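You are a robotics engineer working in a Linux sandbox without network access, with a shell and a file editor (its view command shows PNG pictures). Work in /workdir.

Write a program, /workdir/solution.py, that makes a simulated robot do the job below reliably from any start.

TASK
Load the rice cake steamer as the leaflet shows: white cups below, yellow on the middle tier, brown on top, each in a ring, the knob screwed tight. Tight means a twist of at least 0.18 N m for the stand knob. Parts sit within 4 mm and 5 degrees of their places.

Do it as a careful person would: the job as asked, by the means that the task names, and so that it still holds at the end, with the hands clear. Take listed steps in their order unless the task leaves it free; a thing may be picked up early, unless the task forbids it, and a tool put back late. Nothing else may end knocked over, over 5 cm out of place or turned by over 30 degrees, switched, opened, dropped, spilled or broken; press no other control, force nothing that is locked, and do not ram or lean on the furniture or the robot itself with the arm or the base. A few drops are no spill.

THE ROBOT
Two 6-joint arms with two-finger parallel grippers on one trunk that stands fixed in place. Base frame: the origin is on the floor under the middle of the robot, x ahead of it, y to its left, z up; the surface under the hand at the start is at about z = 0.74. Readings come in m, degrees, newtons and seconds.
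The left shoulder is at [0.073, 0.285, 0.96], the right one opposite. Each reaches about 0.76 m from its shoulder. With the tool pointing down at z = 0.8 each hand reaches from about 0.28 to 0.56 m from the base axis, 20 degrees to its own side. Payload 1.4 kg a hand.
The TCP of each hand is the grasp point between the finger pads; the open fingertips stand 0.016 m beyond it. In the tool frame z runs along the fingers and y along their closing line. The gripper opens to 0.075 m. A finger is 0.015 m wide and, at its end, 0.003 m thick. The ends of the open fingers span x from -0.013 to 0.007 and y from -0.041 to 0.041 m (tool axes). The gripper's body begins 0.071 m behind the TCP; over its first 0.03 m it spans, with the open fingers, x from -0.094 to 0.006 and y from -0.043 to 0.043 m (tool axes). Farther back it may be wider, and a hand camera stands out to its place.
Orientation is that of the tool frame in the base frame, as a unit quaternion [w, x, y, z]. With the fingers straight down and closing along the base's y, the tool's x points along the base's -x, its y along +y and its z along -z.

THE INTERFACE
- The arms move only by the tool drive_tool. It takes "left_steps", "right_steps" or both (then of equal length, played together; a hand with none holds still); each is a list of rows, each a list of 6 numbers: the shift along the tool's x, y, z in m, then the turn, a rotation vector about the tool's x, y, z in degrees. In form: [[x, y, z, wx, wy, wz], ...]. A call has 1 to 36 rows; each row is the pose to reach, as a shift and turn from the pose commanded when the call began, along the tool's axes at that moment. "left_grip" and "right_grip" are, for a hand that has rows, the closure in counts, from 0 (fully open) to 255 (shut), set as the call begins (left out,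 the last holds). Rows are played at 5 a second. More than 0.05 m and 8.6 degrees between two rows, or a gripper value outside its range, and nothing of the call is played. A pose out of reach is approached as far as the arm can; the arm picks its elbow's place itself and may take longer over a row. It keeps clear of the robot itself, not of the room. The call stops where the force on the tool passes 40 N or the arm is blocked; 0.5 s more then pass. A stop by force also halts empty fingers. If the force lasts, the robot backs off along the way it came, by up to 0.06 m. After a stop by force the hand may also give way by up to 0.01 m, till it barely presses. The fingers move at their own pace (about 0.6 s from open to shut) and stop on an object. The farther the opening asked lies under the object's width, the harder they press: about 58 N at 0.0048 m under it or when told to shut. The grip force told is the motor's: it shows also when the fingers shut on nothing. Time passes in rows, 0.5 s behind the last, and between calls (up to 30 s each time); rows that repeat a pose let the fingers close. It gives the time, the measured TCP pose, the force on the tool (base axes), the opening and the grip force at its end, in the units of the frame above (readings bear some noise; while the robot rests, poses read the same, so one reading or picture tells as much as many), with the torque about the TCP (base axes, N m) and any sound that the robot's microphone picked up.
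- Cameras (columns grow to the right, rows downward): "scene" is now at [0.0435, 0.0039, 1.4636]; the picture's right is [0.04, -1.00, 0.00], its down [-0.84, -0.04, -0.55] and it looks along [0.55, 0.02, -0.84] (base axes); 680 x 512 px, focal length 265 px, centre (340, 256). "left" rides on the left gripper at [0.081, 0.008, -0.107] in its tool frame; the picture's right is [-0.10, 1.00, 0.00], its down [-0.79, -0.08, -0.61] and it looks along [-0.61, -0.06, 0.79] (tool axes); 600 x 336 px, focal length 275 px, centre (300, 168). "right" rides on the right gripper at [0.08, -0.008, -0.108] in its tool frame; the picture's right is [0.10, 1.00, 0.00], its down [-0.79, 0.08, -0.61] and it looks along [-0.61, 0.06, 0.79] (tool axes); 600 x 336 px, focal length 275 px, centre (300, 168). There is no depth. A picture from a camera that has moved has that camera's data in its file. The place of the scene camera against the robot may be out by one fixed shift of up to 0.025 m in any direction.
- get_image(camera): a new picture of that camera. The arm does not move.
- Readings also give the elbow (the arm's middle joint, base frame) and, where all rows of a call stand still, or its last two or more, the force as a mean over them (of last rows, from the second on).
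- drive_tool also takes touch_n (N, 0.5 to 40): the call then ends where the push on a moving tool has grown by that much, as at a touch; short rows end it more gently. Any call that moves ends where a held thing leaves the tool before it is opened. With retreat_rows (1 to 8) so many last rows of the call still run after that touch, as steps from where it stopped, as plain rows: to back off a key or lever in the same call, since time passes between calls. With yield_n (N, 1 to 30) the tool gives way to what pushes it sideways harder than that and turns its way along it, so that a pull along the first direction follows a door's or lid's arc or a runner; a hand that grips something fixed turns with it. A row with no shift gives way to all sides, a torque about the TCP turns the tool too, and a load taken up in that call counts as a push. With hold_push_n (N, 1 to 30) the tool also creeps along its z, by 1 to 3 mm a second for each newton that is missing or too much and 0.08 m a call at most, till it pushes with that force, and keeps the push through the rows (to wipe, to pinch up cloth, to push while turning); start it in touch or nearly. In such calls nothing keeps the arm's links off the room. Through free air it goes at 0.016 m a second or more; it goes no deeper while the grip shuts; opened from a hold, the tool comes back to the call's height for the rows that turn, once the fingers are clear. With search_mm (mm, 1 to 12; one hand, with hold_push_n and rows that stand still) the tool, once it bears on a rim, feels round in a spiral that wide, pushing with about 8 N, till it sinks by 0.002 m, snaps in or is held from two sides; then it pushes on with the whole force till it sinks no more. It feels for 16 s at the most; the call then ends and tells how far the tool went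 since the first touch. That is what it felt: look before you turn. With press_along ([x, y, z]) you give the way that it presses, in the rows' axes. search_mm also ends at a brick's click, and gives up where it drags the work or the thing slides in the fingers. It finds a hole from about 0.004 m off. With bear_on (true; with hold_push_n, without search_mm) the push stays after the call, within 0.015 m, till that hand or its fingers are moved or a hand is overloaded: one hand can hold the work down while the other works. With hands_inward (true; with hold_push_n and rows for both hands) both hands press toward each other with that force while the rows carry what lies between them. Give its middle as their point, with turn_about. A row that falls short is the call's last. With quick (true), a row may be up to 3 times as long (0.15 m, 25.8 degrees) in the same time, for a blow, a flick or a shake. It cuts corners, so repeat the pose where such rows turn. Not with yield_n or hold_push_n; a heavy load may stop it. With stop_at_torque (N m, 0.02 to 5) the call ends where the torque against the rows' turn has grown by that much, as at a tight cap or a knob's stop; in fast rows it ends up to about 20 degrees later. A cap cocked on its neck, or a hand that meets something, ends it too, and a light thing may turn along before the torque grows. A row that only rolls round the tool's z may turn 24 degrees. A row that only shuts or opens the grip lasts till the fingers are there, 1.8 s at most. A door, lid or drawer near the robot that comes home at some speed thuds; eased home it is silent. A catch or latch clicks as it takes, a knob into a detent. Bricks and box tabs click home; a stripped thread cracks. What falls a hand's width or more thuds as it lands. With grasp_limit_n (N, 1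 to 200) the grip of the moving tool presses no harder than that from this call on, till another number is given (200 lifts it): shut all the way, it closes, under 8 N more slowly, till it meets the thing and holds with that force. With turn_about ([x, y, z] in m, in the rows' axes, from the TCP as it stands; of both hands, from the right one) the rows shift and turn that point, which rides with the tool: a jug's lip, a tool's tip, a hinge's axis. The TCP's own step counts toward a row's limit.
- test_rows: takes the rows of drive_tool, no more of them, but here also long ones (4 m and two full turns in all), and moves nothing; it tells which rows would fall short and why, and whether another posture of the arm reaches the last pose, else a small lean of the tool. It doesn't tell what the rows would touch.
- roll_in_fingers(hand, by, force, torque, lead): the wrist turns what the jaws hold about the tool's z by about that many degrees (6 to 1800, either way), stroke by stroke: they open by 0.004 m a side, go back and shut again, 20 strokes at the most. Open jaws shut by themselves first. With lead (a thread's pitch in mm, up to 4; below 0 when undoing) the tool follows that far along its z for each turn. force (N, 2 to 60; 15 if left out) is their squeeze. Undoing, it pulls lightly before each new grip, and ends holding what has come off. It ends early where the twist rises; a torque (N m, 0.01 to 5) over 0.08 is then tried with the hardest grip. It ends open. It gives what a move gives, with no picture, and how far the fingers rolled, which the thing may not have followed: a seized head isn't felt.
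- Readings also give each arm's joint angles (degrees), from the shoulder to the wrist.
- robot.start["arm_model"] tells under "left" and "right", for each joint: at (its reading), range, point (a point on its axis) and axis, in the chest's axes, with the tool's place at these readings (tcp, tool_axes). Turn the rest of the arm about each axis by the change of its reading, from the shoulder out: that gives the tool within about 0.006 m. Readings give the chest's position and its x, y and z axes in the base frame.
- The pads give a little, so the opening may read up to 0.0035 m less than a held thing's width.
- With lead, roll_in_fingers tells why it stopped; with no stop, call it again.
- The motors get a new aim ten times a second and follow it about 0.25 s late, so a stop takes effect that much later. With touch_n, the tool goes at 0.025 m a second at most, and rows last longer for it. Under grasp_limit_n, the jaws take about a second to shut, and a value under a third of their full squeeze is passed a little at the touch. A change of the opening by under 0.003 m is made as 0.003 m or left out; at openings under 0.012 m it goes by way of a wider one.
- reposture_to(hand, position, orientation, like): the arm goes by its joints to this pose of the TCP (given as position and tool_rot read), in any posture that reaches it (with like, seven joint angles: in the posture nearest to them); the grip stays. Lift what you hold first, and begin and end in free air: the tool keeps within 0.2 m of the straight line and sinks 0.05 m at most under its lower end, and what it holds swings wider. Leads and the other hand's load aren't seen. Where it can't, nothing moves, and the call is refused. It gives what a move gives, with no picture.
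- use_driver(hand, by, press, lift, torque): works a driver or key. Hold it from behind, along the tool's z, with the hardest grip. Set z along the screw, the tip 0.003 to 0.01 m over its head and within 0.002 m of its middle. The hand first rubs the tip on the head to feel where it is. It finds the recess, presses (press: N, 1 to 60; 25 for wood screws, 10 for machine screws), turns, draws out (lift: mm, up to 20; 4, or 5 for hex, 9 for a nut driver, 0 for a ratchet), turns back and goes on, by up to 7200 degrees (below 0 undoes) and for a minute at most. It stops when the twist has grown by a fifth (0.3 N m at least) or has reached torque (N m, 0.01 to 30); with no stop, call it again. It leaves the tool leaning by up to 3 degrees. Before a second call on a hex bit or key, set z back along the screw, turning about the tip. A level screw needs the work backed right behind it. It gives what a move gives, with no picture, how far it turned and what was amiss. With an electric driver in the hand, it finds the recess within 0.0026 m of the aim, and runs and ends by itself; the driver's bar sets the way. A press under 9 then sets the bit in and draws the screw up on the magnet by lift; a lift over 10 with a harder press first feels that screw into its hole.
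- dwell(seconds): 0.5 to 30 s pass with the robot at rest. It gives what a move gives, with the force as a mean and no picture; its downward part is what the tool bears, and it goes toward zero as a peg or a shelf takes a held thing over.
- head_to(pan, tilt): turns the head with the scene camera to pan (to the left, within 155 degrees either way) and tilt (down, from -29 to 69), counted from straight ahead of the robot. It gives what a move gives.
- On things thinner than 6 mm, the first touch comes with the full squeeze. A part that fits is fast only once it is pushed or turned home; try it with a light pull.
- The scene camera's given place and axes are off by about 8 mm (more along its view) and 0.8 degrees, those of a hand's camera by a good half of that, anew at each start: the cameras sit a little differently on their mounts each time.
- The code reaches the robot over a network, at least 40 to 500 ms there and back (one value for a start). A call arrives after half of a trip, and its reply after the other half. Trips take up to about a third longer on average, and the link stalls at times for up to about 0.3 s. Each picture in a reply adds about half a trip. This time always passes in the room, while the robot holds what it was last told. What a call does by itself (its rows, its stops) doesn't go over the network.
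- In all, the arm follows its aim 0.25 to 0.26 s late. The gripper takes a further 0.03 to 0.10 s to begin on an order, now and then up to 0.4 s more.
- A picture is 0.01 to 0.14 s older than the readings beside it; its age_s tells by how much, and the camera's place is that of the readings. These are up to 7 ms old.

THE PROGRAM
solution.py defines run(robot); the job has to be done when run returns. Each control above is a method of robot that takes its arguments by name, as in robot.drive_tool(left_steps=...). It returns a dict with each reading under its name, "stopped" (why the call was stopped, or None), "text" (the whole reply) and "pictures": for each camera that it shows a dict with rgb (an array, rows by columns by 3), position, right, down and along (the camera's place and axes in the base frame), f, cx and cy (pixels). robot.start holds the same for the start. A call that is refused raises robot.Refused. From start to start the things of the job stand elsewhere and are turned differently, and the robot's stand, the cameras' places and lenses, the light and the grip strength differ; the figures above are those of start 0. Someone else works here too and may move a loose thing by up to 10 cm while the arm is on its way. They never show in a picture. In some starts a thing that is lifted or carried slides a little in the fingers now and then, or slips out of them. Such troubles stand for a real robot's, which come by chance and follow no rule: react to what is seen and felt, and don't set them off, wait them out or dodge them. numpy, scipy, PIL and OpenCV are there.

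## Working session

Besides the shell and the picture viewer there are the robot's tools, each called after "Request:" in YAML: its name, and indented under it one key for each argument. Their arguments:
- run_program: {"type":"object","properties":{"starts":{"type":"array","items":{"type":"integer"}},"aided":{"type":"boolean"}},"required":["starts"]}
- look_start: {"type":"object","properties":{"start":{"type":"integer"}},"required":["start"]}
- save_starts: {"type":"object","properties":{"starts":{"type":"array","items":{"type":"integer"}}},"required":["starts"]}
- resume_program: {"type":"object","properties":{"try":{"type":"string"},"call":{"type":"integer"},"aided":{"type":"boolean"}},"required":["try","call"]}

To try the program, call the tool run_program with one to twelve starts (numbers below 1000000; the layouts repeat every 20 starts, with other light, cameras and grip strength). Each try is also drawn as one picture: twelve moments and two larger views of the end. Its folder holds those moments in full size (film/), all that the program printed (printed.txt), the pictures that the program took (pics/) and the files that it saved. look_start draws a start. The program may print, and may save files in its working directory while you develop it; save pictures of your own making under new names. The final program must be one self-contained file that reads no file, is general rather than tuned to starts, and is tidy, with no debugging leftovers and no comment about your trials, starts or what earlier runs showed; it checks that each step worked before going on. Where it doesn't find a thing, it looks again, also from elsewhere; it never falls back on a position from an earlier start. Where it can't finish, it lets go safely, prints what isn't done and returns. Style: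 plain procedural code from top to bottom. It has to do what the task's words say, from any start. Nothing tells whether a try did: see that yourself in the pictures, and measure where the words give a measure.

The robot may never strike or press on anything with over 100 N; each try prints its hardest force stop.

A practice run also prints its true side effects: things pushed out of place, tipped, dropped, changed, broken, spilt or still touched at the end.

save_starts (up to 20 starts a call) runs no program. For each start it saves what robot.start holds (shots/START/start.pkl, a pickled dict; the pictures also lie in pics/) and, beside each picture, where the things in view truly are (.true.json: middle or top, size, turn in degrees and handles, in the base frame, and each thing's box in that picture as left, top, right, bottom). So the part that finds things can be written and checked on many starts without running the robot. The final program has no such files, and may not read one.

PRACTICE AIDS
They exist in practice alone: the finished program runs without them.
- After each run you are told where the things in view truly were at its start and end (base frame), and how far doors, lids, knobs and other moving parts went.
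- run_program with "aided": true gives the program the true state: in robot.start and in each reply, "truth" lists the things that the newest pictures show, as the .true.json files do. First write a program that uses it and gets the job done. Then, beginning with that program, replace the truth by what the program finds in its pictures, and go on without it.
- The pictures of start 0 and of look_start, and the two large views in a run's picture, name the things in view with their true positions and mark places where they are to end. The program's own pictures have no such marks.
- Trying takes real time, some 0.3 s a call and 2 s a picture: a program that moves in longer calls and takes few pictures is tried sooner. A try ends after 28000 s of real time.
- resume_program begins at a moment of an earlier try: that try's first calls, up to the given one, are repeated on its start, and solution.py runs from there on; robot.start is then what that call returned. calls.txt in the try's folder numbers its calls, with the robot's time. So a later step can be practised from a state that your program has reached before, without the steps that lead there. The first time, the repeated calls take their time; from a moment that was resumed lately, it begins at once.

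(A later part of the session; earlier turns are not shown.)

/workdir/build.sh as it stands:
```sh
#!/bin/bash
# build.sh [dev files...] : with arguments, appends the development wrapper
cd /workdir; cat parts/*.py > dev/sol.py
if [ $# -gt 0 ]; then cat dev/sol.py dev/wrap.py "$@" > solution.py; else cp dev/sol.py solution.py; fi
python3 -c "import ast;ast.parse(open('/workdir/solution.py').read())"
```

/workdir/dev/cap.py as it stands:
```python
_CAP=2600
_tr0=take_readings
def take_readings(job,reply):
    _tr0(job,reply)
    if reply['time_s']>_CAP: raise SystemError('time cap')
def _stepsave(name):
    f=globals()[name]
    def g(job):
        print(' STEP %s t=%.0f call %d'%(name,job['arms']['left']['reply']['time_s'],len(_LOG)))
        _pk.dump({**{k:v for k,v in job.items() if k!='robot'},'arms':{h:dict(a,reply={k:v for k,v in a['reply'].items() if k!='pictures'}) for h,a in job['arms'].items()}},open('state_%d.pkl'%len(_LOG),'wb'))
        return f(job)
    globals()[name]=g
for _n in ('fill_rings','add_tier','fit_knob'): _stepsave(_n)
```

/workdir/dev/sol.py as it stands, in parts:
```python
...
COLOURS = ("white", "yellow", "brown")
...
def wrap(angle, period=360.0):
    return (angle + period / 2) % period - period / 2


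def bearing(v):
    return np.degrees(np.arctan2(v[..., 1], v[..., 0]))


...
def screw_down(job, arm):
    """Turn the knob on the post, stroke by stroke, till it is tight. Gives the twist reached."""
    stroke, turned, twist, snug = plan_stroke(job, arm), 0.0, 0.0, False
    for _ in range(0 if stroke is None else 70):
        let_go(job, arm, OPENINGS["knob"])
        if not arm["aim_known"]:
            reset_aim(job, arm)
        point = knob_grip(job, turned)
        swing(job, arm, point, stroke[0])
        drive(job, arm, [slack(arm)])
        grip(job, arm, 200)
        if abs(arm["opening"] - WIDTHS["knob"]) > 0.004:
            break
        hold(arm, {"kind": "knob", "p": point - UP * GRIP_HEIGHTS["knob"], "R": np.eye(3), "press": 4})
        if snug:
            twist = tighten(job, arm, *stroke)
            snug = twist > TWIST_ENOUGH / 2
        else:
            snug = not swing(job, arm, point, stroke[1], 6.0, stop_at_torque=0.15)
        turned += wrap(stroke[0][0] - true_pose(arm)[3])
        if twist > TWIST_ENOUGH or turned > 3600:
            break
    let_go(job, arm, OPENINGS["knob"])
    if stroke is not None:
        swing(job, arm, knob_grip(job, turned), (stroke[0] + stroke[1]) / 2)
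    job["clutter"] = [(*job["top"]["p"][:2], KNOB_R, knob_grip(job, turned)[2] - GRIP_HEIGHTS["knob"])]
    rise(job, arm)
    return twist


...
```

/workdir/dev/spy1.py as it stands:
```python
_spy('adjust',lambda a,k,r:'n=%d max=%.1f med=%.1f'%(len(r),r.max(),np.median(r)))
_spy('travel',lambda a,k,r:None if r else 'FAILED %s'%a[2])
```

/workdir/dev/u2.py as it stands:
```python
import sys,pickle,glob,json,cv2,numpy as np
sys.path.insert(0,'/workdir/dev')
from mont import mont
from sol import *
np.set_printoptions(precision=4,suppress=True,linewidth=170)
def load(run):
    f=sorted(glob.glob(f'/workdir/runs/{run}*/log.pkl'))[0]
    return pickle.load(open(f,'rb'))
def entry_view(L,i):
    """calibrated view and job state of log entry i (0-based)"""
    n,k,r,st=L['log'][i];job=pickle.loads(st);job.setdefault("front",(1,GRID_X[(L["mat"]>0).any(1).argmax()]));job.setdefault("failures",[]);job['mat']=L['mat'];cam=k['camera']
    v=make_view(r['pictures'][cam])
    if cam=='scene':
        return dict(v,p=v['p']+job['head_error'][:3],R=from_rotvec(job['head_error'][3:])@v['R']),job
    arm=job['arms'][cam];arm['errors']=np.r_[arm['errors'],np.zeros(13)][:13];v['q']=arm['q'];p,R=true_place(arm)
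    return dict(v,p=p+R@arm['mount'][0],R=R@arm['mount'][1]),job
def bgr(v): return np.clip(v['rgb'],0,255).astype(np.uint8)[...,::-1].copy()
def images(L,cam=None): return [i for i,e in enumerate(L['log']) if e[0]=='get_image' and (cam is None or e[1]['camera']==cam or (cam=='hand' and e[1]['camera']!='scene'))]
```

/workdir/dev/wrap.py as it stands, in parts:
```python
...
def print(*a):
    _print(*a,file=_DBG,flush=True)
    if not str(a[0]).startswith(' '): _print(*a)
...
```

```bash
cd /workdir; python3 - <<'E'
import sys
sys.path.insert(0,'/workdir/dev'); from ed import *
sub('80_knob','else 70)','else 130)')
E
./build.sh dev/spy1.py dev/spy2.py dev/cap.py; cd dev; cat > seat.py <<'E'
from u2 import *
for run in sys.argv[1:]:
    L=load(run);log=L['log'];out=[]
    for col,z in zip(COLOURS,(0.785,0.827,0.869)):
        last=None
        for i,e in enumerate(log):
            T=e[2].get('truth') if e[0]=='get_image' else None
            if not T: continue
            st=[t for t in T if t['name']=='steamer stand']
            cups=[t for t in T if col in t['name'] and abs(t['centre'][2]-z)<0.012]
            if st and len(cups)==4: last=(i,st[0],cups,[t for t in T if t['name']=='steamer tier' and t['centre'][2]>0.8])
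        if last is None: out.append(col+' none');continue
        i,st,cups,tiers=last
        d=np.array([c['centre'] for c in cups])-st['centre']
        a=np.angle(np.mean(np.exp(4j*np.radians(bearing(d)))),deg=True)/4
        off=np.hypot(np.hypot(d[:,0],d[:,1])-0.052,np.radians(wrap(bearing(d)-a,90))*0.052)
        out.append('%s@%d/%d off %.1f dz %.1f tilt %d a %.0f'%(col,i,len(log),off.max()*1000,1000*max(abs(c['centre'][2]-z) for c in cups),max(c.get('tilt',0) for c in cups),a))
    print(run,' | '.join(out),[(t['centre'][2],t.get('tilt',0)) for t in tiers] if last else '')
E
python3 seat.py $(ls ../runs | grep 034_); python3 -c "
from u2 import *
L=load('034_start68');T=[e[2]['truth'] for e in L['log'] if e[0]=='get_image'][-1]
for t in T: print(t)"
```

```text
034_start68 white@685/688 off 2.0 dz 0.0 tilt 0 a 45 | yellow@685/688 off 2.5 dz 0.0 tilt 0 a -44 | brown@685/688 off 2.1 dz 0.0 tilt 0 a -43 [(0.831, 0), (0.873, 0)]
034_start69 white@595/598 off 1.6 dz 0.0 tilt 0 a 44 | yellow@595/598 off 1.6 dz 0.0 tilt 0 a 44 | brown@595/598 off 1.2 dz 0.0 tilt 0 a 44 [(0.831, 0), (0.873, 0)]
034_start70 white@325/767 off 1.9 dz 0.0 tilt 0 a 45 | yellow@497/767 off 1.8 dz 0.0 tilt 0 a 44 | brown@764/767 off 2.1 dz 0.0 tilt 0 a 44 [(0.873, 0), (0.831, 0)]
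034_start71 white@370/576 off 1.8 dz 0.0 tilt 0 a -39 | yellow@370/576 off 1.6 dz 0.0 tilt 0 a -39 | brown@573/576 off 1.6 dz 0.0 tilt 0 a -39 [(0.831, 0), (0.873, 0)]
034_start72 white@221/614 off 2.1 dz 0.0 tilt 0 a -44 | yellow@612/614 off 2.1 dz 0.0 tilt 0 a 43 | brown@612/614 off 2.4 dz 0.0 tilt 0 a 42 [(0.873, 0), (0.831, 0)]
034_start73 white@461/798 off 1.9 dz 0.0 tilt 0 a 45 | yellow@461/798 off 2.1 dz 0.0 tilt 0 a -41 | brown@795/798 off 2.0 dz 0.0 tilt 0 a -40 [(0.831, 0), (0.873, 0)]
034_start74 white@502/658 off 2.0 dz 0.0 tilt 0 a -38 | yellow@499/658 off 2.6 dz 0.0 tilt 0 a -35 | brown@655/658 off 1.9 dz 0.0 tilt 0 a -36 [(0.873, 0), (0.831, 0)]
034_start75 white@628/913 off 1.5 dz 0.0 tilt 0 a -43 | yellow@638/913 off 2.0 dz 0.0 tilt 0 a -42 | brown none 
034_start76 white@716/719 off 1.8 dz 0.0 tilt 0 a -45 | yellow@716/719 off 2.1 dz 0.0 tilt 0 a -43 | brown@716/719 off 2.7 dz 0.0 tilt 0 a -39 [(0.873, 0), (0.831, 0)]
034_start77 white@531/1106 off 1.7 dz 0.0 tilt 0 a 45 | yellow@537/1106 off 1.2 dz 0.0 tilt 0 a 45 | brown@1103/1106 off 1.3 dz 0.0 tilt 0 a 44 [(0.831, 0), (0.873, 0)]
034_start78 white@421/1067 off 2.2 dz 0.0 tilt 0 a -44 | yellow@421/1067 off 1.9 dz 0.0 tilt 0 a 45 | brown@1064/1067 off 1.4 dz 0.0 tilt 0 a -44 [(0.831, 0), (0.873, 0)]
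034_start79 white@543/825 off 1.4 dz 0.0 tilt 0 a 44 | yellow@543/825 off 2.0 dz 0.0 tilt 0 a 44 | brown@822/825 off 1.8 dz 0.0 tilt 0 a -44 [(0.831, 0), (0.873, 0)]
{'name': 'steamer stand', 'centre': [0.415, 0.053, 0.829], 'size': [0.165, 0.165, 0.159], 'yaw': -90.0, 'tilt': 0, 'foot_top_z': [0.75, 0.909]}
{'name': 'white batter cup', 'centre': [0.451, 0.089, 0.785], 'size': [0.048, 0.048, 0.028], 'yaw': -145.0, 'tilt': 0, 'foot_top_z': [0.771, 0.799]}
{'name': 'white batter cup', 'centre': [0.377, 0.016, 0.785], 'size': [0.048, 0.048, 0.028], 'yaw': -172.0, 'tilt': 0, 'foot_top_z': [0.771, 0.799]}
{'name': 'white batter cup', 'centre': [0.45, 0.017, 0.785], 'size': [0.048, 0.048, 0.028], 'yaw': 60.0, 'tilt': 0, 'foot_top_z': [0.771, 0.799]}
{'name': 'white batter cup', 'centre': [0.379, 0.088, 0.785], 'size': [0.048, 0.048, 0.028], 'yaw': -174.0, 'tilt': 0, 'foot_top_z': [0.771, 0.799]}
{'name': 'steamer tier', 'centre': [0.415, 0.053, 0.831], 'size': [0.165, 0.165, 0.042], 'yaw': 91.0, 'tilt': 0, 'foot_top_z': [0.81, 0.852]}
{'name': 'yellow batter cup', 'centre': [0.451, 0.088, 0.827], 'size': [0.048, 0.048, 0.028], 'yaw': -26.0, 'tilt': 0, 'foot_top_z': [0.813, 0.841]}
{'name': 'yellow batter cup', 'centre': [0.379, 0.014, 0.827], 'size': [0.048, 0.048, 0.028], 'yaw': 32.0, 'tilt': 0, 'foot_top_z': [0.813, 0.841]}
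{'name': 'yellow batter cup', 'centre': [0.378, 0.087, 0.827], 'size': [0.048, 0.048, 0.028], 'yaw': 166.0, 'tilt': 0, 'foot_top_z': [0.813, 0.841]}
{'name': 'yellow batter cup', 'centre': [0.452, 0.017, 0.827], 'size': [0.048, 0.048, 0.028], 'yaw': 23.0, 'tilt': 0, 'foot_top_z': [0.813, 0.841]}
{'name': 'steamer tier', 'centre': [0.415, 0.053, 0.873], 'size': [0.165, 0.165, 0.042], 'yaw': -88.0, 'tilt': 0, 'foot_top_z': [0.852, 0.894]}
{'name': 'brown batter cup', 'centre': [0.379, 0.015, 0.869], 'size': [0.048, 0.048, 0.028], 'yaw': 56.0, 'tilt': 0, 'foot_top_z': [0.855, 0.883]}
{'name': 'brown batter cup', 'centre': [0.45, 0.089, 0.869], 'size': [0.048, 0.048, 0.028], 'yaw': -1.0, 'tilt': 0, 'foot_top_z': [0.855, 0.883]}
{'name': 'brown batter cup', 'centre': [0.376, 0.088, 0.869], 'size': [0.048, 0.048, 0.028], 'yaw': -38.0, 'tilt': 0, 'foot_top_z': [0.855, 0.883]}
{'name': 'brown batter cup', 'centre': [0.453, 0.018, 0.869], 'size': [0.048, 0.048, 0.028], 'yaw': 118.0, 'tilt': 0, 'foot_top_z': [0.855, 0.883]}
{'name': 'stand knob', 'centre': [0.415, 0.053, 0.906], 'size': [0.03, 0.03, 0.025], 'yaw': 42.0, 'tilt': 0, 'foot_top_z': [0.894, 0.919]}
```

Request:
run_program:
  starts: [80,81,82,83,84,85,86,87,95,115,135,90]
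  aided: true

```text
start 80: the program ran to its end; ended at 2304 s after 1123 calls; force stops 0; side effects: none; picture: runs/035_start80/film.png
truly, at the start (base frame, m): steamer stand middle [0.515, -0.005, 0.829], turned -89.0 degrees; white batter cup middle [0.414, -0.318, 0.764], turned -163.0 degrees; white batter cup middle [0.489, -0.157, 0.764], turned 21.0 degrees; white batter cup middle [0.594, -0.228, 0.764], turned 91.0 degrees; white batter cup middle [0.596, -0.308, 0.764], turned 91.0 degrees; steamer tier middle [0.566, 0.197, 0.771], turned -69.0 degrees; yellow batter cup middle [0.598, -0.416, 0.764], turned -60.0 degrees; yellow batter cup middle [0.514, -0.414, 0.764], turned 53.0 degrees; yellow batter cup middle [0.517, -0.234, 0.764], turned 30.0 degrees; yellow batter cup middle [0.501, -0.31, 0.764], turned 91.0 degrees; steamer tier middle [0.42, 0.411, 0.771], turned -5.0 degrees; brown batter cup middle [0.365, -0.409, 0.764], turned 99.0 degrees; brown batter cup middle [0.37, 0.029, 0.764], turned 85.0 degrees; brown batter cup middle [0.593, -0.148, 0.764], turned 91.0 degrees; brown batter cup middle [0.37, -0.235, 0.764], turned -164.0 degrees; stand knob middle [0.351, -0.075, 0.762], turned 66.0 degrees
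truly, at the end (base frame, m): steamer stand middle [0.515, -0.006, 0.829], turned -91.0 degrees; white batter cup middle [0.55, -0.043, 0.785], turned 174.0 degrees; white batter cup middle [0.479, 0.03, 0.785], turned -134.0 degrees; white batter cup middle [0.476, -0.042, 0.785], turned 130.0 degrees; steamer tier middle [0.515, -0.005, 0.873], turned -90.0 degrees; yellow batter cup middle [0.478, 0.032, 0.827], turned -57.0 degrees; yellow batter cup middle [0.475, -0.04, 0.827], turned 53.0 degrees; yellow batter cup middle [0.549, -0.042, 0.827], turned 179.0 degrees; steamer tier middle [0.514, -0.005, 0.831], turned -2.0 degrees; brown batter cup middle [0.551, -0.041, 0.869], turned 102.0 degrees; brown batter cup middle [0.551, 0.033, 0.869], turned -106.0 degrees; brown batter cup middle [0.477, -0.041, 0.869], turned 172.0 degrees; brown batter cup middle [0.477, 0.033, 0.869], turned -136.0 degrees; stand knob middle [0.515, -0.006, 0.906], turned 53.0 degrees
The steamer is loaded and its knob is tight.

start 81: the program ran to its end; ended at 604 s after 277 calls; force stops 0; side effects: cups white0 on the floor; picture: runs/035_start81/film.png
truly, at the start (base frame, m): steamer stand middle [0.534, 0.192, 0.829], turned -2.0 degrees; white batter cup middle [0.34, -0.09, 0.764], turned 8.0 degrees; white batter cup middle [0.365, 0.046, 0.764], turned 32.0 degrees; white batter cup middle [0.604, -0.035, 0.764], turned 171.0 degrees; white batter cup middle [0.642, -0.144, 0.764], turned 18.0 degrees; steamer tier middle [0.559, 0.404, 0.771], turned -69.0 degrees; yellow batter cup middle [0.427, -0.208, 0.764], turned -5.0 degrees; yellow batter cup middle [0.496, -0.183, 0.764], turned 91.0 degrees; yellow batter cup middle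 [0.509, -0.033, 0.764], turned 171.0 degrees; yellow batter cup middle [0.495, -0.103, 0.764], turned 91.0 degrees; steamer tier middle [0.406, 0.535, 0.771], turned -49.0 degrees; brown batter cup middle [0.342, -0.184, 0.764], turned 18.0 degrees; brown batter cup middle [0.363, 0.167, 0.764], turned 152.0 degrees; brown batter cup middle [0.561, 0.059, 0.764], turned -44.0 degrees; brown batter cup middle [0.398, -0.025, 0.764], turned 91.0 degrees; stand knob middle [0.375, 0.311, 0.762], turned 157.0 degrees
truly, at the end (base frame, m): steamer stand middle [0.534, 0.192, 0.829], turned -2.0 degrees; white batter cup middle [0.569, 0.155, 0.785], turned 49.0 degrees; white batter cup middle [0.571, 0.228, 0.785], turned -90.0 degrees; white batter cup middle [0.496, 0.158, 0.785], turned 149.0 degrees; steamer tier middle [0.559, 0.404, 0.771], turned -69.0 degrees; yellow batter cup middle [0.427, -0.208, 0.764], turned -5.0 degrees; yellow batter cup middle [0.496, -0.183, 0.764], turned 91.0 degrees; yellow batter cup middle [0.509, -0.033, 0.764], turned 171.0 degrees; yellow batter cup middle [0.495, -0.103, 0.764], turned 91.0 degrees; steamer tier middle [0.406, 0.535, 0.771], turned -49.0 degrees; brown batter cup middle [0.342, -0.184, 0.764], turned 18.0 degrees; brown batter cup middle [0.363, 0.167, 0.764], turned 152.0 degrees; brown batter cup middle [0.561, 0.059, 0.764], turned -44.0 degrees; brown batter cup middle [0.37, -0.099, 0.764], turned 94.0 degrees; stand knob middle [0.375, 0.311, 0.762], turned 157.0 degrees
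Not done: the white cups, the middle tier, the yellow cups, the top tier, the brown cups, the knob

start 82: the program ran to its end; ended at 1153 s after 463 calls; force stops 0; side effects: none; picture: runs/035_start82/film.png
truly, at the start (base frame, m): steamer stand middle [0.365, 0.053, 0.829], turned -90.0 degrees; white batter cup middle [0.232, -0.249, 0.764], turned -62.0 degrees; white batter cup middle [0.224, 0.08, 0.764], turned -98.0 degrees; white batter cup middle [0.44, -0.172, 0.764], turned 90.0 degrees; white batter cup middle [0.446, -0.275, 0.764], turned -169.0 degrees; steamer tier middle [0.42, 0.253, 0.771], turned -70.0 degrees; yellow batter cup middle [0.472, -0.363, 0.764], turned -91.0 degrees; yellow batter cup middle [0.345, -0.332, 0.764], turned 90.0 degrees; yellow batter cup middle [0.344, -0.404, 0.754], turned 22.0 degrees; yellow batter cup middle [0.348, -0.228, 0.764], turned 132.0 degrees; steamer tier middle [0.27, 0.388, 0.771], turned -50.0 degrees; brown batter cup middle [0.213, -0.367, 0.764], turned -13.0 degrees; brown batter cup middle [0.316, -0.118, 0.764], turned 178.0 degrees; brown batter cup middle [0.47, -0.093, 0.764], turned 175.0 degrees; brown batter cup middle [0.21, -0.167, 0.764], turned -144.0 degrees; stand knob middle [0.236, 0.182, 0.762], turned -102.0 degrees
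truly, at the end (base frame, m): steamer stand middle [0.365, 0.053, 0.829], turned -90.0 degrees; white batter cup middle [0.4, 0.016, 0.785], turned 70.0 degrees; steamer tier middle [0.42, 0.253, 0.771], turned -70.0 degrees; yellow batter cup middle [0.603, -0.426, 0.761], turned 61.0 degrees; yellow batter cup middle [0.327, 0.086, 0.827], turned -132.0 degrees; yellow batter cup middle [0.4, 0.091, 0.827], turned 126.0 degrees; yellow batter cup middle [0.402, 0.017, 0.827], turned 119.0 degrees; steamer tier middle [0.365, 0.052, 0.831], turned -177.0 degrees; brown batter cup middle [0.213, -0.367, 0.764], turned -13.0 degrees; brown batter cup middle [0.316, -0.118, 0.764], turned 178.0 degrees; brown batter cup middle [0.47, -0.093, 0.764], turned 175.0 degrees; brown batter cup middle [0.21, -0.167, 0.764], turned -144.0 degrees; stand knob middle [0.236, 0.182, 0.762], turned -102.0 degrees; green napkin middle [0.538, -0.516, 0.762], its own corners [[0.553, -0.517, 0.741], [0.576, -0.418, 0.741], [0.506, -0.446, 0.754], [0.521, -0.633, 0.741]], 23% lying open
Not done: the yellow cups, the top tier, the brown cups, the knob

start 83: the program ran to its end; ended at 2058 s after 1025 calls; force stops 0; side effects: none; picture: runs/035_start83/film.png
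truly, at the start (base frame, m): steamer stand middle [0.515, 0.053, 0.829], turned -90.0 degrees; white batter cup middle [0.4, -0.252, 0.764], turned 90.0 degrees; white batter cup middle [0.374, -0.036, 0.764], turned -165.0 degrees; white batter cup middle [0.59, -0.172, 0.764], turned 90.0 degrees; white batter cup middle [0.59, -0.252, 0.764], turned 90.0 degrees; steamer tier middle [0.57, 0.253, 0.771], turned -70.0 degrees; yellow batter cup middle [0.565, -0.342, 0.764], turned -155.0 degrees; yellow batter cup middle [0.49, -0.316, 0.764], turned -174.0 degrees; yellow batter cup middle [0.495, -0.172, 0.764], turned 90.0 degrees; yellow batter cup middle [0.482, -0.246, 0.764], turned -65.0 degrees; steamer tier middle [0.432, 0.486, 0.771], turned 22.0 degrees; brown batter cup middle [0.405, -0.36, 0.764], turned 78.0 degrees; brown batter cup middle [0.495, -0.092, 0.764], turned 90.0 degrees; brown batter cup middle [0.588, -0.08, 0.764], turned -99.0 degrees; brown batter cup middle [0.385, -0.177, 0.764], turned -26.0 degrees; stand knob middle [0.335, 0.23, 0.762], turned -168.0 degrees
truly, at the end (base frame, m): steamer stand middle [0.517, 0.053, 0.829], turned -91.0 degrees; white batter cup middle [0.48, 0.016, 0.785], turned 133.0 degrees; white batter cup middle [0.552, 0.015, 0.785], turned -142.0 degrees; steamer tier middle [0.517, 0.054, 0.831], turned -89.0 degrees; yellow batter cup middle [0.479, 0.017, 0.827], turned -111.0 degrees; yellow batter cup middle [0.554, 0.019, 0.827], turned -67.0 degrees; steamer tier middle [0.516, 0.053, 0.873], turned -87.0 degrees; brown batter cup middle [0.481, 0.015, 0.869], turned 94.0 degrees; brown batter cup middle [0.55, 0.093, 0.869], turned -5.0 degrees; brown batter cup middle [0.476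, 0.089, 0.869], turned -117.0 degrees; brown batter cup middle [0.554, 0.02, 0.869], turned -1.0 degrees; stand knob middle [0.517, 0.053, 0.906], turned 150.0 degrees
The steamer is loaded and its knob is tight.

start 84: the program ran to its end; ended at 1122 s after 544 calls; force stops 0; side effects: none; picture: runs/035_start84/film.png
truly, at the start (base frame, m): steamer stand middle [0.369, 0.057, 0.829], turned -89.0 degrees; white batter cup middle [0.254, -0.238, 0.764], turned -167.0 degrees; white batter cup middle [0.216, -0.125, 0.764], turned -122.0 degrees; white batter cup middle [0.447, -0.167, 0.764], turned 91.0 degrees; white batter cup middle [0.48, -0.252, 0.764], turned 161.0 degrees; steamer tier middle [0.421, 0.258, 0.771], turned -69.0 degrees; yellow batter cup middle [0.493, -0.33, 0.764], turned 165.0 degrees; yellow batter cup middle [0.355, -0.328, 0.764], turned 91.0 degrees; yellow batter cup middle [0.352, -0.168, 0.764], turned 91.0 degrees; yellow batter cup middle [0.353, -0.248, 0.764], turned 91.0 degrees; steamer tier middle [0.269, 0.39, 0.771], turned -49.0 degrees; brown batter cup middle [0.202, -0.358, 0.764], turned -75.0 degrees; brown batter cup middle [0.214, -0.014, 0.764], turned -129.0 degrees; brown batter cup middle [0.486, -0.079, 0.764], turned -134.0 degrees; brown batter cup middle [0.366, -0.416, 0.754], turned 44.0 degrees; stand knob middle [0.277, 0.172, 0.762], turned 102.0 degrees
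truly, at the end (base frame, m): steamer stand middle [0.369, 0.057, 0.829], turned -89.0 degrees; white batter cup middle [0.406, 0.02, 0.785], turned 152.0 degrees; steamer tier middle [0.369, 0.056, 0.873], turned -88.0 degrees; steamer tier middle [0.369, 0.056, 0.831], turned -179.0 degrees; brown batter cup middle [0.406, 0.022, 0.869], turned -153.0 degrees; brown batter cup middle [0.33, 0.091, 0.869], turned 74.0 degrees; brown batter cup middle [0.403, 0.094, 0.869], turned -113.0 degrees; brown batter cup middle [0.333, 0.018, 0.869], turned 115.0 degrees; stand knob middle [0.369, 0.057, 0.906], turned -28.0 degrees; green napkin middle [0.538, -0.513, 0.763], its own corners [[0.553, -0.517, 0.741], [0.571, -0.41, 0.741], [0.506, -0.445, 0.754], [0.521, -0.633, 0.741]], 23% lying open
The steamer is loaded and its knob is tight.

start 85: the program ran to its end; ended at 1536 s after 769 calls; force stops 0; side effects: none; picture: runs/035_start85/film.png
truly, at the start (base frame, m): steamer stand middle [0.451, 0.15, 0.829], turned -91.0 degrees; white batter cup middle [0.332, -0.154, 0.764], turned 89.0 degrees; white batter cup middle [0.404, 0.013, 0.764], turned -102.0 degrees; white batter cup middle [0.523, -0.076, 0.764], turned 89.0 degrees; white batter cup middle [0.509, -0.151, 0.764], turned 149.0 degrees; steamer tier middle [0.508, 0.349, 0.771], turned -71.0 degrees; yellow batter cup middle [0.491, -0.253, 0.764], turned -10.0 degrees; yellow batter cup middle [0.57, -0.265, 0.764], turned -154.0 degrees; yellow batter cup middle [0.428, -0.075, 0.764], turned 89.0 degrees; yellow batter cup middle [0.427, -0.155, 0.764], turned 89.0 degrees; steamer tier middle [0.36, 0.486, 0.771], turned -51.0 degrees; brown batter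 cup middle [0.364, -0.223, 0.764], turned 90.0 degrees; brown batter cup middle [0.295, 0.106, 0.764], turned -83.0 degrees; brown batter cup middle [0.611, -0.145, 0.76], turned -145.0 degrees; brown batter cup middle [0.299, -0.067, 0.764], turned -127.0 degrees; stand knob middle [0.292, 0.226, 0.762], turned 94.0 degrees
truly, at the end (base frame, m): steamer stand middle [0.45, 0.15, 0.829], turned -91.0 degrees; steamer tier middle [0.45, 0.15, 0.831], turned 83.0 degrees; yellow batter cup middle [0.409, 0.119, 0.827], turned 77.0 degrees; steamer tier middle [0.45, 0.149, 0.873], turned -98.0 degrees; brown batter cup middle [0.48, 0.109, 0.869], turned 133.0 degrees; brown batter cup middle [0.417, 0.191, 0.869], turned -68.0 degrees; brown batter cup middle [0.49, 0.181, 0.869], turned 131.0 degrees; brown batter cup middle [0.407, 0.118, 0.869], turned -60.0 degrees; stand knob middle [0.45, 0.15, 0.906], turned 128.0 degrees
The steamer is loaded and its knob is tight.

start 86: the program ran to its end; ended at 2002 s after 1080 calls; force stops 0; side effects: none; picture: runs/035_start86/film.png
truly, at the start (base frame, m): steamer stand middle [0.558, 0.195, 0.829], turned -89.0 degrees; white batter cup middle [0.365, -0.102, 0.764], turned -8.0 degrees; white batter cup middle [0.342, 0.149, 0.764], turned 39.0 degrees; white batter cup middle [0.576, -0.018, 0.764], turned 90.0 degrees; white batter cup middle [0.576, -0.098, 0.764], turned 90.0 degrees; steamer tier middle [0.555, 0.407, 0.771], turned -70.0 degrees; yellow batter cup middle [0.629, -0.19, 0.764], turned -142.0 degrees; yellow batter cup middle [0.463, -0.201, 0.764], turned 177.0 degrees; yellow batter cup middle [0.454, -0.271, 0.754], turned 82.0 degrees; yellow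 batter cup middle [0.5, -0.132, 0.764], turned 178.0 degrees; steamer tier middle [0.405, 0.542, 0.771], turned -50.0 degrees; brown batter cup middle [0.353, -0.169, 0.764], turned -11.0 degrees; brown batter cup middle [0.43, 0.057, 0.764], turned -156.0 degrees; brown batter cup middle [0.636, 0.047, 0.764], turned 100.0 degrees; brown batter cup middle [0.39, -0.034, 0.764], turned -168.0 degrees; stand knob middle [0.336, 0.216, 0.762], turned 36.0 degrees
truly, at the end (base frame, m): steamer stand middle [0.546, 0.192, 0.829], turned -83.0 degrees; steamer tier middle [0.546, 0.192, 0.831], turned -84.0 degrees; yellow batter cup middle [0.512, 0.153, 0.827], turned -32.0 degrees; steamer tier middle [0.546, 0.192, 0.873], turned -84.0 degrees; brown batter cup middle [0.585, 0.16, 0.869], turned 34.0 degrees; brown batter cup middle [0.578, 0.233, 0.869], turned -77.0 degrees; brown batter cup middle [0.504, 0.225, 0.869], turned 105.0 degrees; brown batter cup middle [0.511, 0.153, 0.869], turned -110.0 degrees; stand knob middle [0.546, 0.192, 0.906], turned 10.0 degrees
The steamer is loaded and its knob is tight.

start 87: the program ran to its end; ended at 1252 s after 647 calls; force stops 0; side effects: none; picture: runs/035_start87/film.png
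truly, at the start (base frame, m): steamer stand middle [0.418, 0.158, 0.829], turned -90.0 degrees; white batter cup middle [0.302, -0.147, 0.764], turned 90.0 degrees; white batter cup middle [0.256, 0.081, 0.764], turned -1.0 degrees; white batter cup middle [0.492, -0.068, 0.764], turned 90.0 degrees; white batter cup middle [0.492, -0.148, 0.764], turned 90.0 degrees; steamer tier middle [0.474, 0.357, 0.771], turned -70.0 degrees; yellow batter cup middle [0.474, -0.236, 0.764], turned -161.0 degrees; yellow batter cup middle [0.397, -0.227, 0.764], turned 90.0 degrees; yellow batter cup middle [0.397, -0.067, 0.764], turned 90.0 degrees; yellow batter cup middle [0.397, -0.147, 0.764], turned 90.0 degrees; steamer tier middle [0.324, 0.493, 0.771], turned -50.0 degrees; brown batter cup middle [0.276, -0.219, 0.764], turned -139.0 degrees; brown batter cup middle [0.255, 0.162, 0.764], turned 141.0 degrees; brown batter cup middle [0.492, 0.012, 0.764], turned 90.0 degrees; brown batter cup middle [0.283, -0.075, 0.764], turned -5.0 degrees; stand knob middle [0.256, 0.332, 0.762], turned -179.0 degrees
truly, at the end (base frame, m): steamer stand middle [0.417, 0.158, 0.829], turned -90.0 degrees; steamer tier middle [0.417, 0.158, 0.831], turned 65.0 degrees; yellow batter cup middle [0.369, 0.141, 0.827], turned 82.0 degrees; steamer tier middle [0.417, 0.157, 0.873], turned -116.0 degrees; brown batter cup middle [0.434, 0.11, 0.869], turned -135.0 degrees; brown batter cup middle [0.367, 0.141, 0.869], turned -128.0 degrees; brown batter cup middle [0.466, 0.174, 0.869], turned 84.0 degrees; brown batter cup middle [0.4, 0.208, 0.869], turned 8.0 degrees; stand knob middle [0.417, 0.158, 0.906], turned 62.0 degrees; green napkin middle [0.588, -0.413, 0.763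], its own corners [[0.603, -0.417, 0.741], [0.621, -0.31, 0.741], [0.556, -0.345, 0.754], [0.571, -0.533, 0.741]], 23% lying open
The steamer is loaded and its knob is tight.

start 95: the program ran to its end; ended at 2178 s after 1136 calls; force stops 0; side effects: none; picture: runs/035_start95/film.png
truly, at the start (base frame, m): steamer stand middle [0.507, 0.059, 0.829], turned -88.0 degrees; white batter cup middle [0.402, -0.249, 0.764], turned 92.0 degrees; white batter cup middle [0.35, 0.083, 0.764], turned 174.0 degrees; white batter cup middle [0.589, -0.163, 0.764], turned 92.0 degrees; white batter cup middle [0.592, -0.243, 0.764], turned 92.0 degrees; steamer tier middle [0.556, 0.261, 0.771], turned -68.0 degrees; yellow batter cup middle [0.577, -0.33, 0.764], turned -144.0 degrees; yellow batter cup middle [0.5, -0.326, 0.764], turned 92.0 degrees; yellow batter cup middle [0.494, -0.166, 0.764], turned 92.0 degrees; yellow batter cup middle [0.484, -0.263, 0.764], turned -93.0 degrees; steamer tier middle [0.402, 0.391, 0.771], turned -48.0 degrees; brown batter cup middle [0.405, -0.329, 0.764], turned 92.0 degrees; brown batter cup middle [0.518, -0.091, 0.764], turned 23.0 degrees; brown batter cup middle [0.679, -0.271, 0.76], turned 123.0 degrees; brown batter cup middle [0.399, -0.169, 0.764], turned 92.0 degrees; stand knob middle [0.378, 0.183, 0.762], turned 1.0 degrees
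truly, at the end (base frame, m): steamer stand middle [0.51, 0.059, 0.829], turned -89.0 degrees; white batter cup middle [0.472, 0.022, 0.785], turned 135.0 degrees; white batter cup middle [0.546, 0.024, 0.785], turned 144.0 degrees; steamer tier middle [0.509, 0.059, 0.831], turned -89.0 degrees; yellow batter cup middle [0.546, 0.025, 0.827], turned 75.0 degrees; yellow batter cup middle [0.472, 0.023, 0.827], turned 112.0 degrees; steamer tier middle [0.509, 0.059, 0.873], turned -89.0 degrees; brown batter cup middle [0.544, 0.098, 0.869], turned 170.0 degrees; brown batter cup middle [0.472, 0.022, 0.869], turned -24.0 degrees; brown batter cup middle [0.471, 0.097, 0.869], turned 98.0 degrees; brown batter cup middle [0.546, 0.024, 0.869], turned 117.0 degrees; stand knob middle [0.51, 0.059, 0.906], turned -28.0 degrees
The steamer is loaded and its knob is tight.

start 115: the program ran to its end; ended at 2201 s after 1293 calls; force stops 0; side effects: none; picture: runs/035_start115/film.png
truly, at the start (base frame, m): steamer stand middle [0.507, 0.059, 0.829], turned -88.0 degrees; white batter cup middle [0.402, -0.249, 0.764], turned 92.0 degrees; white batter cup middle [0.35, 0.083, 0.764], turned 174.0 degrees; white batter cup middle [0.589, -0.163, 0.764], turned 92.0 degrees; white batter cup middle [0.592, -0.243, 0.764], turned 92.0 degrees; steamer tier middle [0.556, 0.261, 0.771], turned -68.0 degrees; yellow batter cup middle [0.577, -0.33, 0.764], turned -144.0 degrees; yellow batter cup middle [0.5, -0.326, 0.764], turned 92.0 degrees; yellow batter cup middle [0.494, -0.166, 0.764], turned 92.0 degrees; yellow batter cup middle [0.484, -0.263, 0.764], turned -93.0 degrees; steamer tier middle [0.402, 0.391, 0.771], turned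 -48.0 degrees; brown batter cup middle [0.405, -0.329, 0.764], turned 92.0 degrees; brown batter cup middle [0.518, -0.091, 0.764], turned 23.0 degrees; brown batter cup middle [0.679, -0.271, 0.76], turned 123.0 degrees; brown batter cup middle [0.399, -0.169, 0.764], turned 92.0 degrees; stand knob middle [0.378, 0.183, 0.762], turned 1.0 degrees
truly, at the end (base frame, m): steamer stand middle [0.489, 0.095, 0.829], turned -86.0 degrees; white batter cup middle [0.453, 0.056, 0.785], turned 138.0 degrees; white batter cup middle [0.527, 0.062, 0.785], turned 146.0 degrees; steamer tier middle [0.489, 0.095, 0.831], turned -80.0 degrees; yellow batter cup middle [0.53, 0.066, 0.827], turned 132.0 degrees; steamer tier middle [0.488, 0.095, 0.873], turned -79.0 degrees; brown batter cup middle [0.517, 0.138, 0.869], turned -14.0 degrees; brown batter cup middle [0.459, 0.054, 0.869], turned 39.0 degrees; brown batter cup middle [0.444, 0.125, 0.869], turned 137.0 degrees; brown batter cup middle [0.53, 0.067, 0.869], turned 119.0 degrees; stand knob middle [0.489, 0.095, 0.906], turned -77.0 degrees
The steamer is loaded and its knob is tight.

start 135: the program ran to its end; ended at 1649 s after 842 calls; force stops 0; side effects: none; picture: runs/035_start135/film.png
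truly, at the start (base frame, m): steamer stand middle [0.507, 0.059, 0.829], turned -88.0 degrees; white batter cup middle [0.402, -0.249, 0.764], turned 92.0 degrees; white batter cup middle [0.35, 0.083, 0.764], turned 174.0 degrees; white batter cup middle [0.589, -0.163, 0.764], turned 92.0 degrees; white batter cup middle [0.592, -0.243, 0.764], turned 92.0 degrees; steamer tier middle [0.556, 0.261, 0.771], turned -68.0 degrees; yellow batter cup middle [0.577, -0.33, 0.764], turned -144.0 degrees; yellow batter cup middle [0.499, -0.326, 0.764], turned 92.0 degrees; yellow batter cup middle [0.494, -0.166, 0.764], turned 92.0 degrees; yellow batter cup middle [0.484, -0.263, 0.764], turned -93.0 degrees; steamer tier middle [0.402, 0.391, 0.771], turned -48.0 degrees; brown batter cup middle [0.404, -0.329, 0.764], turned 92.0 degrees; brown batter cup middle [0.518, -0.092, 0.764], turned 23.0 degrees; brown batter cup middle [0.679, -0.272, 0.76], turned 123.0 degrees; brown batter cup middle [0.399, -0.169, 0.764], turned 92.0 degrees; stand knob middle [0.378, 0.183, 0.762], turned 1.0 degrees
truly, at the end (base frame, m): steamer stand middle [0.508, 0.059, 0.829], turned -88.0 degrees; white batter cup middle [0.47, 0.021, 0.785], turned 136.0 degrees; white batter cup middle [0.544, 0.024, 0.785], turned 144.0 degrees; steamer tier middle [0.507, 0.059, 0.831], turned -88.0 degrees; yellow batter cup middle [0.544, 0.025, 0.827], turned 102.0 degrees; yellow batter cup middle [0.47, 0.021, 0.827], turned 114.0 degrees; steamer tier middle [0.507, 0.059, 0.873], turned -88.0 degrees; brown batter cup middle [0.47, 0.022, 0.869], turned 136.0 degrees; brown batter cup middle [0.544, 0.025, 0.869], turned -50.0 degrees; brown batter cup middle [0.541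, 0.098, 0.869], turned 140.0 degrees; brown batter cup middle [0.468, 0.096, 0.869], turned 118.0 degrees; stand knob middle [0.508, 0.059, 0.906], turned -42.0 degrees
The steamer is loaded and its knob is tight.

start 90: the program ran to its end; ended at 1523 s after 776 calls; force stops 0; side effects: none; picture: runs/035_start90/film.png
truly, at the start (base frame, m): steamer stand middle [0.468, 0.062, 0.829], turned -90.0 degrees; white batter cup middle [0.323, -0.234, 0.764], turned -136.0 degrees; white batter cup middle [0.322, -0.046, 0.764], turned -31.0 degrees; white batter cup middle [0.542, -0.163, 0.764], turned 90.0 degrees; white batter cup middle [0.552, -0.25, 0.764], turned -142.0 degrees; steamer tier middle [0.524, 0.262, 0.771], turned -70.0 degrees; yellow batter cup middle [0.541, -0.323, 0.764], turned 90.0 degrees; yellow batter cup middle [0.431, -0.317, 0.764], turned 0.0 degrees; yellow batter cup middle [0.447, -0.163, 0.764], turned 90.0 degrees; yellow batter cup middle [0.466, -0.228, 0.764], turned -16.0 degrees; steamer tier middle [0.375, 0.398, 0.771], turned -50.0 degrees; brown batter cup middle [0.351, -0.322, 0.764], turned 90.0 degrees; brown batter cup middle [0.296, -0.145, 0.764], turned 143.0 degrees; brown batter cup middle [0.632, -0.282, 0.759], turned 108.0 degrees; brown batter cup middle [0.435, -0.431, 0.754], turned -5.0 degrees; stand knob middle [0.304, 0.125, 0.762], turned -64.0 degrees
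truly, at the end (base frame, m): steamer stand middle [0.478, 0.062, 0.829], turned -86.0 degrees; white batter cup middle [0.517, 0.029, 0.785], turned 3.0 degrees; white batter cup middle [0.443, 0.022, 0.785], turned -125.0 degrees; steamer tier middle [0.477, 0.062, 0.831], turned -89.0 degrees; yellow batter cup middle [0.44, 0.024, 0.827], turned 137.0 degrees; yellow batter cup middle [0.513, 0.026, 0.827], turned 68.0 degrees; steamer tier middle [0.477, 0.062, 0.873], turned -87.0 degrees; brown batter cup middle [0.441, 0.024, 0.869], turned 144.0 degrees; brown batter cup middle [0.515, 0.029, 0.869], turned -177.0 degrees; brown batter cup middle [0.437, 0.098, 0.869], turned 110.0 degrees; brown batter cup middle [0.51, 0.101, 0.869], turned 149.0 degrees; stand knob middle [0.478, 0.062, 0.906], turned -161.0 degrees
Not done: the knob
```

```bash
cd /workdir; F='trim True\|sink\|see_top True\|straight True\|see_again.*True\|check_ring True'; echo == 81; grep -v "$F" runs/035_start81/debug.txt | cut -c1-200 | head -50; echo == 82;  grep -v "$F" runs/035_start82/debug.txt | cut -c1-200| tail -50; echo == 90;  grep -v "$F" runs/035_start90/debug.txt | cut -c1-200| tail -30
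```

```text
== 81
  [39] adjust n=20 max=1.8 med=1.2 (2.0s)
  [39] calibrate True (5.4s)
 STEP fill_rings t=73 call 39
  [40] notice fresh [(None, array([0.375, 0.312]))] missing [] (3.4s)
  [40] survey True n=15 missing [] (3.4s)
  [40] plan_move left white [ 0.34  -0.089  0.778] take [-54.  15.] leave [22. 15.] ring 0 (0.4s)
  [51] drive_tool stopped in row 8 (left hand): the held thing left the tool; the commanded pose is now the measured one ['heard: thud', 'stopped in row 8 (left hand): the held thing left the tool; th
  [51] straight False off [ 1.8  0.6 -1.5] room 35.5 (0.0s)
  [51] take FAILED (1.3s)
  [55] notice fresh [(None, array([0.374, 0.311]))] missing ['white'] (3.7s)
  [73] find_fallen 0.41 [ 0.267 -0.023  0.762] dir -0 lean 85 (1.1s)
  [73] survey True n=15 missing [] (19.0s)
  [73] any_grip left [ 0.281 -0.023  0.763] lean 85 -> [ -0. -15.   0.] 0.27 (0.0s)
  [73] any_grip right [ 0.281 -0.023  0.763] lean 85 -> [ -0. -15.   0.] 0.27 (0.0s)
  [97] take FAILED (1.5s)
  [99] notice fresh [(None, array([0.374, 0.312]))] missing ['white'] (3.2s)
  [151] survey True n=15 missing [] (34.7s)
  [151] plan_move left white [0.367 0.044 0.778] take [-40.  20.] leave [-23.  20.] ring 3 (0.3s)
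  [170] plan_move right white [ 0.64  -0.142  0.778] take [15. 30.] leave [43. 30.] ring None (0.2s)
  [186] drive_tool None ['right hand out of reach, approached as far as the arm can: row 1 (row 1: the arm is stretched; short by 0.016 m and 2.0 degrees)']
  [186] trim False n=7 from [6.3 0.8] z 0.0 to [12.2  3.4]
  [197] take FAILED (1.4s)
  [197] plan_move right white [ 0.603 -0.036  0.777] take [26. 30.] leave [43. 30.] ring None (0.3s)
  [213] set_down [0.408 0.024 0.75 ] [43. 30.  0.] lean 3
  [213] plan_move left white [0.403 0.018 0.778] take [-39.  20.] leave [45. 20.] ring 0 (0.2s)
  [236] plan_move right white [ 0.641 -0.142  0.776] take [-15.  35.] leave [43. 35.] ring None (0.2s)
  [253] set_down [0.408 0.024 0.75 ] [43. 35.  0.] lean 2
  [253] plan_move left white [0.403 0.02  0.778] take [-39.  35.] leave [35. 35.] ring 2 (0.1s)
  [274] plan_move None (0.0s)
  [274] any_grip left [0.549 0.165 0.806] lean 19 -> [-80.  47.   9.] -0.19 (0.0s)
  [274] any_grip right [0.549 0.165 0.806] lean 19 -> [-109.   48.  -13.] -3.55 (0.0s)
  [274] any_grip left [0.549 0.165 0.806] lean 19 -> [-80.  47.   9.] -0.19 (0.0s)
  [274] any_grip right [0.549 0.165 0.806] lean 19 -> [-109.   48.  -13.] -3.55 (0.0s)
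  [274] any_grip left [0.561 0.059 0.778] lean 1 -> [-24.  26.   0.] 0.86 (0.0s)
  [274] any_grip right [0.561 0.059 0.778] lean 1 -> [36. 35. -1.] 0.49 (0.0s)
  [276] notice fresh [(None, array([0.374, 0.311]))] missing ['white'] (2.5s)
  [276] survey True n=12 missing [] (2.7s)
  [276] plan_move None (0.0s)
  [276] any_grip left [0.549 0.165 0.806] lean 19 -> [-80.  47.   9.] -0.20 (0.0s)
  [276] any_grip right [0.549 0.165 0.806] lean 19 -> [-109.   48.  -13.] -3.55 (0.0s)
  [276] any_grip left [0.549 0.165 0.806] lean 19 -> [-80.  47.   9.] -0.20 (0.0s)
  [276] any_grip right [0.549 0.165 0.806] lean 19 -> [-109.   48.  -13.] -3.55 (0.0s)
  [276] any_grip left [0.56  0.06  0.778] lean 0 -> [-24.  25.  -0.] 0.86 (0.0s)
  [276] any_grip right [0.56  0.06  0.778] lean 0 -> [36. 35. -0.] 0.80 (0.0s)
  [277] notice fresh [(None, array([0.374, 0.311]))] missing ['white'] (2.4s)
  [277] survey True n=12 missing [] (2.4s)
  [277] plan_move None (0.0s)
  [277] any_grip left [0.549 0.165 0.806] lean 19 -> [-80.  47.   9.] -0.20 (0.0s)
  [277] any_grip right [0.549 0.165 0.806] lean 19 -> [-109.   48.  -13.] -3.55 (0.0s)
  [277] any_grip left [0.549 0.165 0.806] lean 19 -> [-80.  47.   9.] -0.20 (0.0s)
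== 82
  [226] plan_move right yellow [ 0.472 -0.363  0.778] take [-9. 15.] leave [49. 15.] ring 1 (0.3s)
  [236] drive_tool stopped in row 6 (right hand): the held thing left the tool; the commanded pose is now the measured one ['stopped in row 6 (right hand): the held thing left the tool; the commanded 
  [236] travel FAILED [ 0.3983  0.0863  0.8812 48.7377 15.      0.    ] (0.1s)
  [236] put_in_ring FAILED (0.1s)
  [239] notice fresh [(None, array([0.235, 0.181]))] missing ['yellow'] (2.6s)
  [302] find_fallen 0.43 [0.32  0.02  0.835] dir 138 lean 83 (1.1s)
  [302] survey True n=9 missing [] (43.7s)
  [302] any_grip left [0.31  0.03  0.837] lean 83 -> [-42.  48.  -1.] 0.16 (0.0s)
  [302] any_grip right [0.31  0.03  0.837] lean 83 -> [138. -28.   0.] 0.26 (0.0s)
  [308] see_again  False 0.28 [ 2.  -3.6  0.2] lean 83.6
  [308] take FAILED (2.2s)
  [311] notice fresh [(None, array([0.235, 0.181]))] missing ['yellow'] (2.9s)
  [315] find_fallen 0.43 [ 0.386 -0.068  0.773] dir -158 lean 88 (0.8s)
  [315] survey True n=9 missing [] (5.4s)
  [315] any_grip left [ 0.373 -0.073  0.773] lean 88 -> [-162.  -18.  -10.] 0.02 (0.0s)
  [315] any_grip right [ 0.373 -0.073  0.773] lean 88 -> [15. 33. 12.] 0.02 (0.0s)
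  [315] any_grip left [ 0.373 -0.073  0.773] lean 88 -> [-162.  -18.  -10.] 0.02 (0.0s)
  [315] any_grip right [ 0.373 -0.073  0.773] lean 88 -> [15. 33. 12.] 0.02 (0.0s)
  [315] any_grip left [ 0.468 -0.094  0.778] lean 0 -> [-12.  25.  -0.] 0.83 (0.0s)
  [315] any_grip right [ 0.468 -0.094  0.778] lean 0 -> [24.  5. -0.] 1.00 (0.0s)
  [315] any_grip left [ 0.373 -0.073  0.773] lean 88 -> [-160.  -28.   -4.] 0.03 (0.0s)
  [315] any_grip right [ 0.373 -0.073  0.773] lean 88 -> [15. 33. 12.] 0.02 (0.0s)
  [315] any_grip left [ 0.316 -0.119  0.778] lean 0 -> [-60.   5.  -0.] 0.99 (0.0s)
  [315] any_grip right [ 0.316 -0.119  0.778] lean 0 -> [36.  5. -0.] 0.99 (0.1s)
  [320] see_again  False 0.21 [10.7 -1.1  9.8] lean 83.8
  [320] take FAILED (1.6s)
  [322] notice fresh [(None, array([0.235, 0.181]))] missing ['yellow'] (3.0s)
  [402] find_fallen 0.46 [ 0.623 -0.432  0.762] dir -108 lean 81 (0.8s)
  [402] survey True n=9 missing [] (40.1s)
  [402] any_grip left [ 0.619 -0.445  0.764] lean 81 -> [-102.   48.   -9.] -0.69 (0.0s)
  [402] any_grip right [ 0.619 -0.445  0.764] lean 81 -> [-102.   48.   -9.] -0.69 (0.0s)
  [402] plan_move right yellow [ 0.345 -0.406  0.768] take [-50.  15.] leave [49. 15.] ring 1 (0.2s)
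  [427] any_grip left [ 0.619 -0.445  0.764] lean 81 -> [-102.   48.   -9.] -0.69 (0.0s)
  [427] any_grip right [ 0.619 -0.445  0.764] lean 81 -> [-102.   48.   -9.] -0.69 (0.0s)
  [427] plan_move right yellow [ 0.346 -0.335  0.778] take [-7.  5.] leave [131.   5.] ring 2 (0.1s)
  [459] any_grip left [ 0.619 -0.445  0.764] lean 81 -> [-102.   48.   -9.] -0.69 (0.0s)
  [459] any_grip right [ 0.619 -0.445  0.764] lean 81 -> [-102.   48.   -9.] -0.69 (0.0s)
  [459] plan_move None (0.0s)
  [462] notice fresh [(None, array([0.235, 0.181]))] missing [] (2.7s)
  [462] survey True n=7 missing [] (2.9s)
  [462] any_grip left [ 0.619 -0.445  0.764] lean 81 -> [-102.   48.   -9.] -0.69 (0.0s)
  [462] any_grip right [ 0.619 -0.445  0.764] lean 81 -> [-102.   48.   -9.] -0.69 (0.0s)
  [462] plan_move None (0.0s)
  [463] notice fresh [(None, array([0.235, 0.181]))] missing [] (2.4s)
  [463] survey True n=7 missing [] (2.4s)
  [463] any_grip left [ 0.619 -0.445  0.764] lean 81 -> [-102.   48.   -9.] -0.69 (0.0s)
  [463] any_grip right [ 0.619 -0.445  0.764] lean 81 -> [-102.   48.   -9.] -0.69 (0.0s)
  [463] plan_move None (0.0s)
  [463] fill_rings False (106.7s)
Not done: the yellow cups, the top tier, the brown cups, the knob
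== 90
  [446] set_down [ 0.48  -0.312  0.75 ] [-2. 40.  0.] lean 10
  [446] plan_move right brown [ 0.475 -0.313  0.778] take [-2. 35.] leave [42. 35.] ring 0 (0.1s)
  [469] put_in_ring FAILED (0.5s)
  [483] put_in_ring FAILED (0.4s)
  [488] set_down [0.384 0.192 0.75 ] [12. 35.  0.] lean 1
  [488] plan_move left brown [0.38  0.189 0.778] take [26. 15.] leave [36. 15.] ring 0 (0.1s)
  [511] plan_move None (0.0s)
  [511] any_grip left [ 0.638 -0.284  0.773] lean 18 -> [20. 48. 12.] -3.57 (0.0s)
  [511] any_grip right [ 0.638 -0.284  0.773] lean 18 -> [ 1. 27. -1.] 0.38 (0.0s)
  [528] set_down [ 0.6   -0.288  0.75 ] [ 1. 40.  0.] lean 7
  [528] plan_move right brown [ 0.596 -0.29   0.778] take [ 1. 35.] leave [-5. 35.] ring 1 (0.0s)
  [556] see_top False [0. 0. 0.] -0.0
  [561] fill_rings True (31.5s)
 STEP fit_knob t=1052 call 561
  [561] plan_move left knob [0.305 0.126 0.775] take [-35.  15.] leave [-30.  15.] ring post (0.1s)
  [577] trim False n=10 from [-0.2  4. ] z 0.0 to [3.1 6.7]
  [587] trim False n=6 from [-0.5  4. ] z 0.0 to [ 11.5 -19.6]
  [600] trim False n=8 from [-1.5  6.4] z 0.0 to [18.9 -9.7]
  [602] take FAILED (0.9s)
  [602] plan_move left knob [0.307 0.125 0.772] take [-80. -15.] leave [-143.  -15.] ring post (0.1s)
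  [623] feel_for_post True (0.3s)
  [623] plan_stroke (array([37.6572, 10.    ,  0.    ]), array([-97.3428,  10.    ,   0.    ])) (0.0s)
  [742] drive_tool stopped in row 9 (left hand): the torque grew by the amount asked; the commanded pose is now the measured one ['stopped in row 9 (left hand): the torque grew by the amount asked; th
  [762] tighten 0.45 (0.1s)
  [765] screw_down 0.45 (0.9s)
  [768] see_top False [0. 0. 0.] 0.0
  [771] see_top False [0. 0. 0.] 0.0
  [774] see_top False [0. 0. 0.] 0.0
  [774] knob_is_home False (0.5s)
Not done: the knob
```

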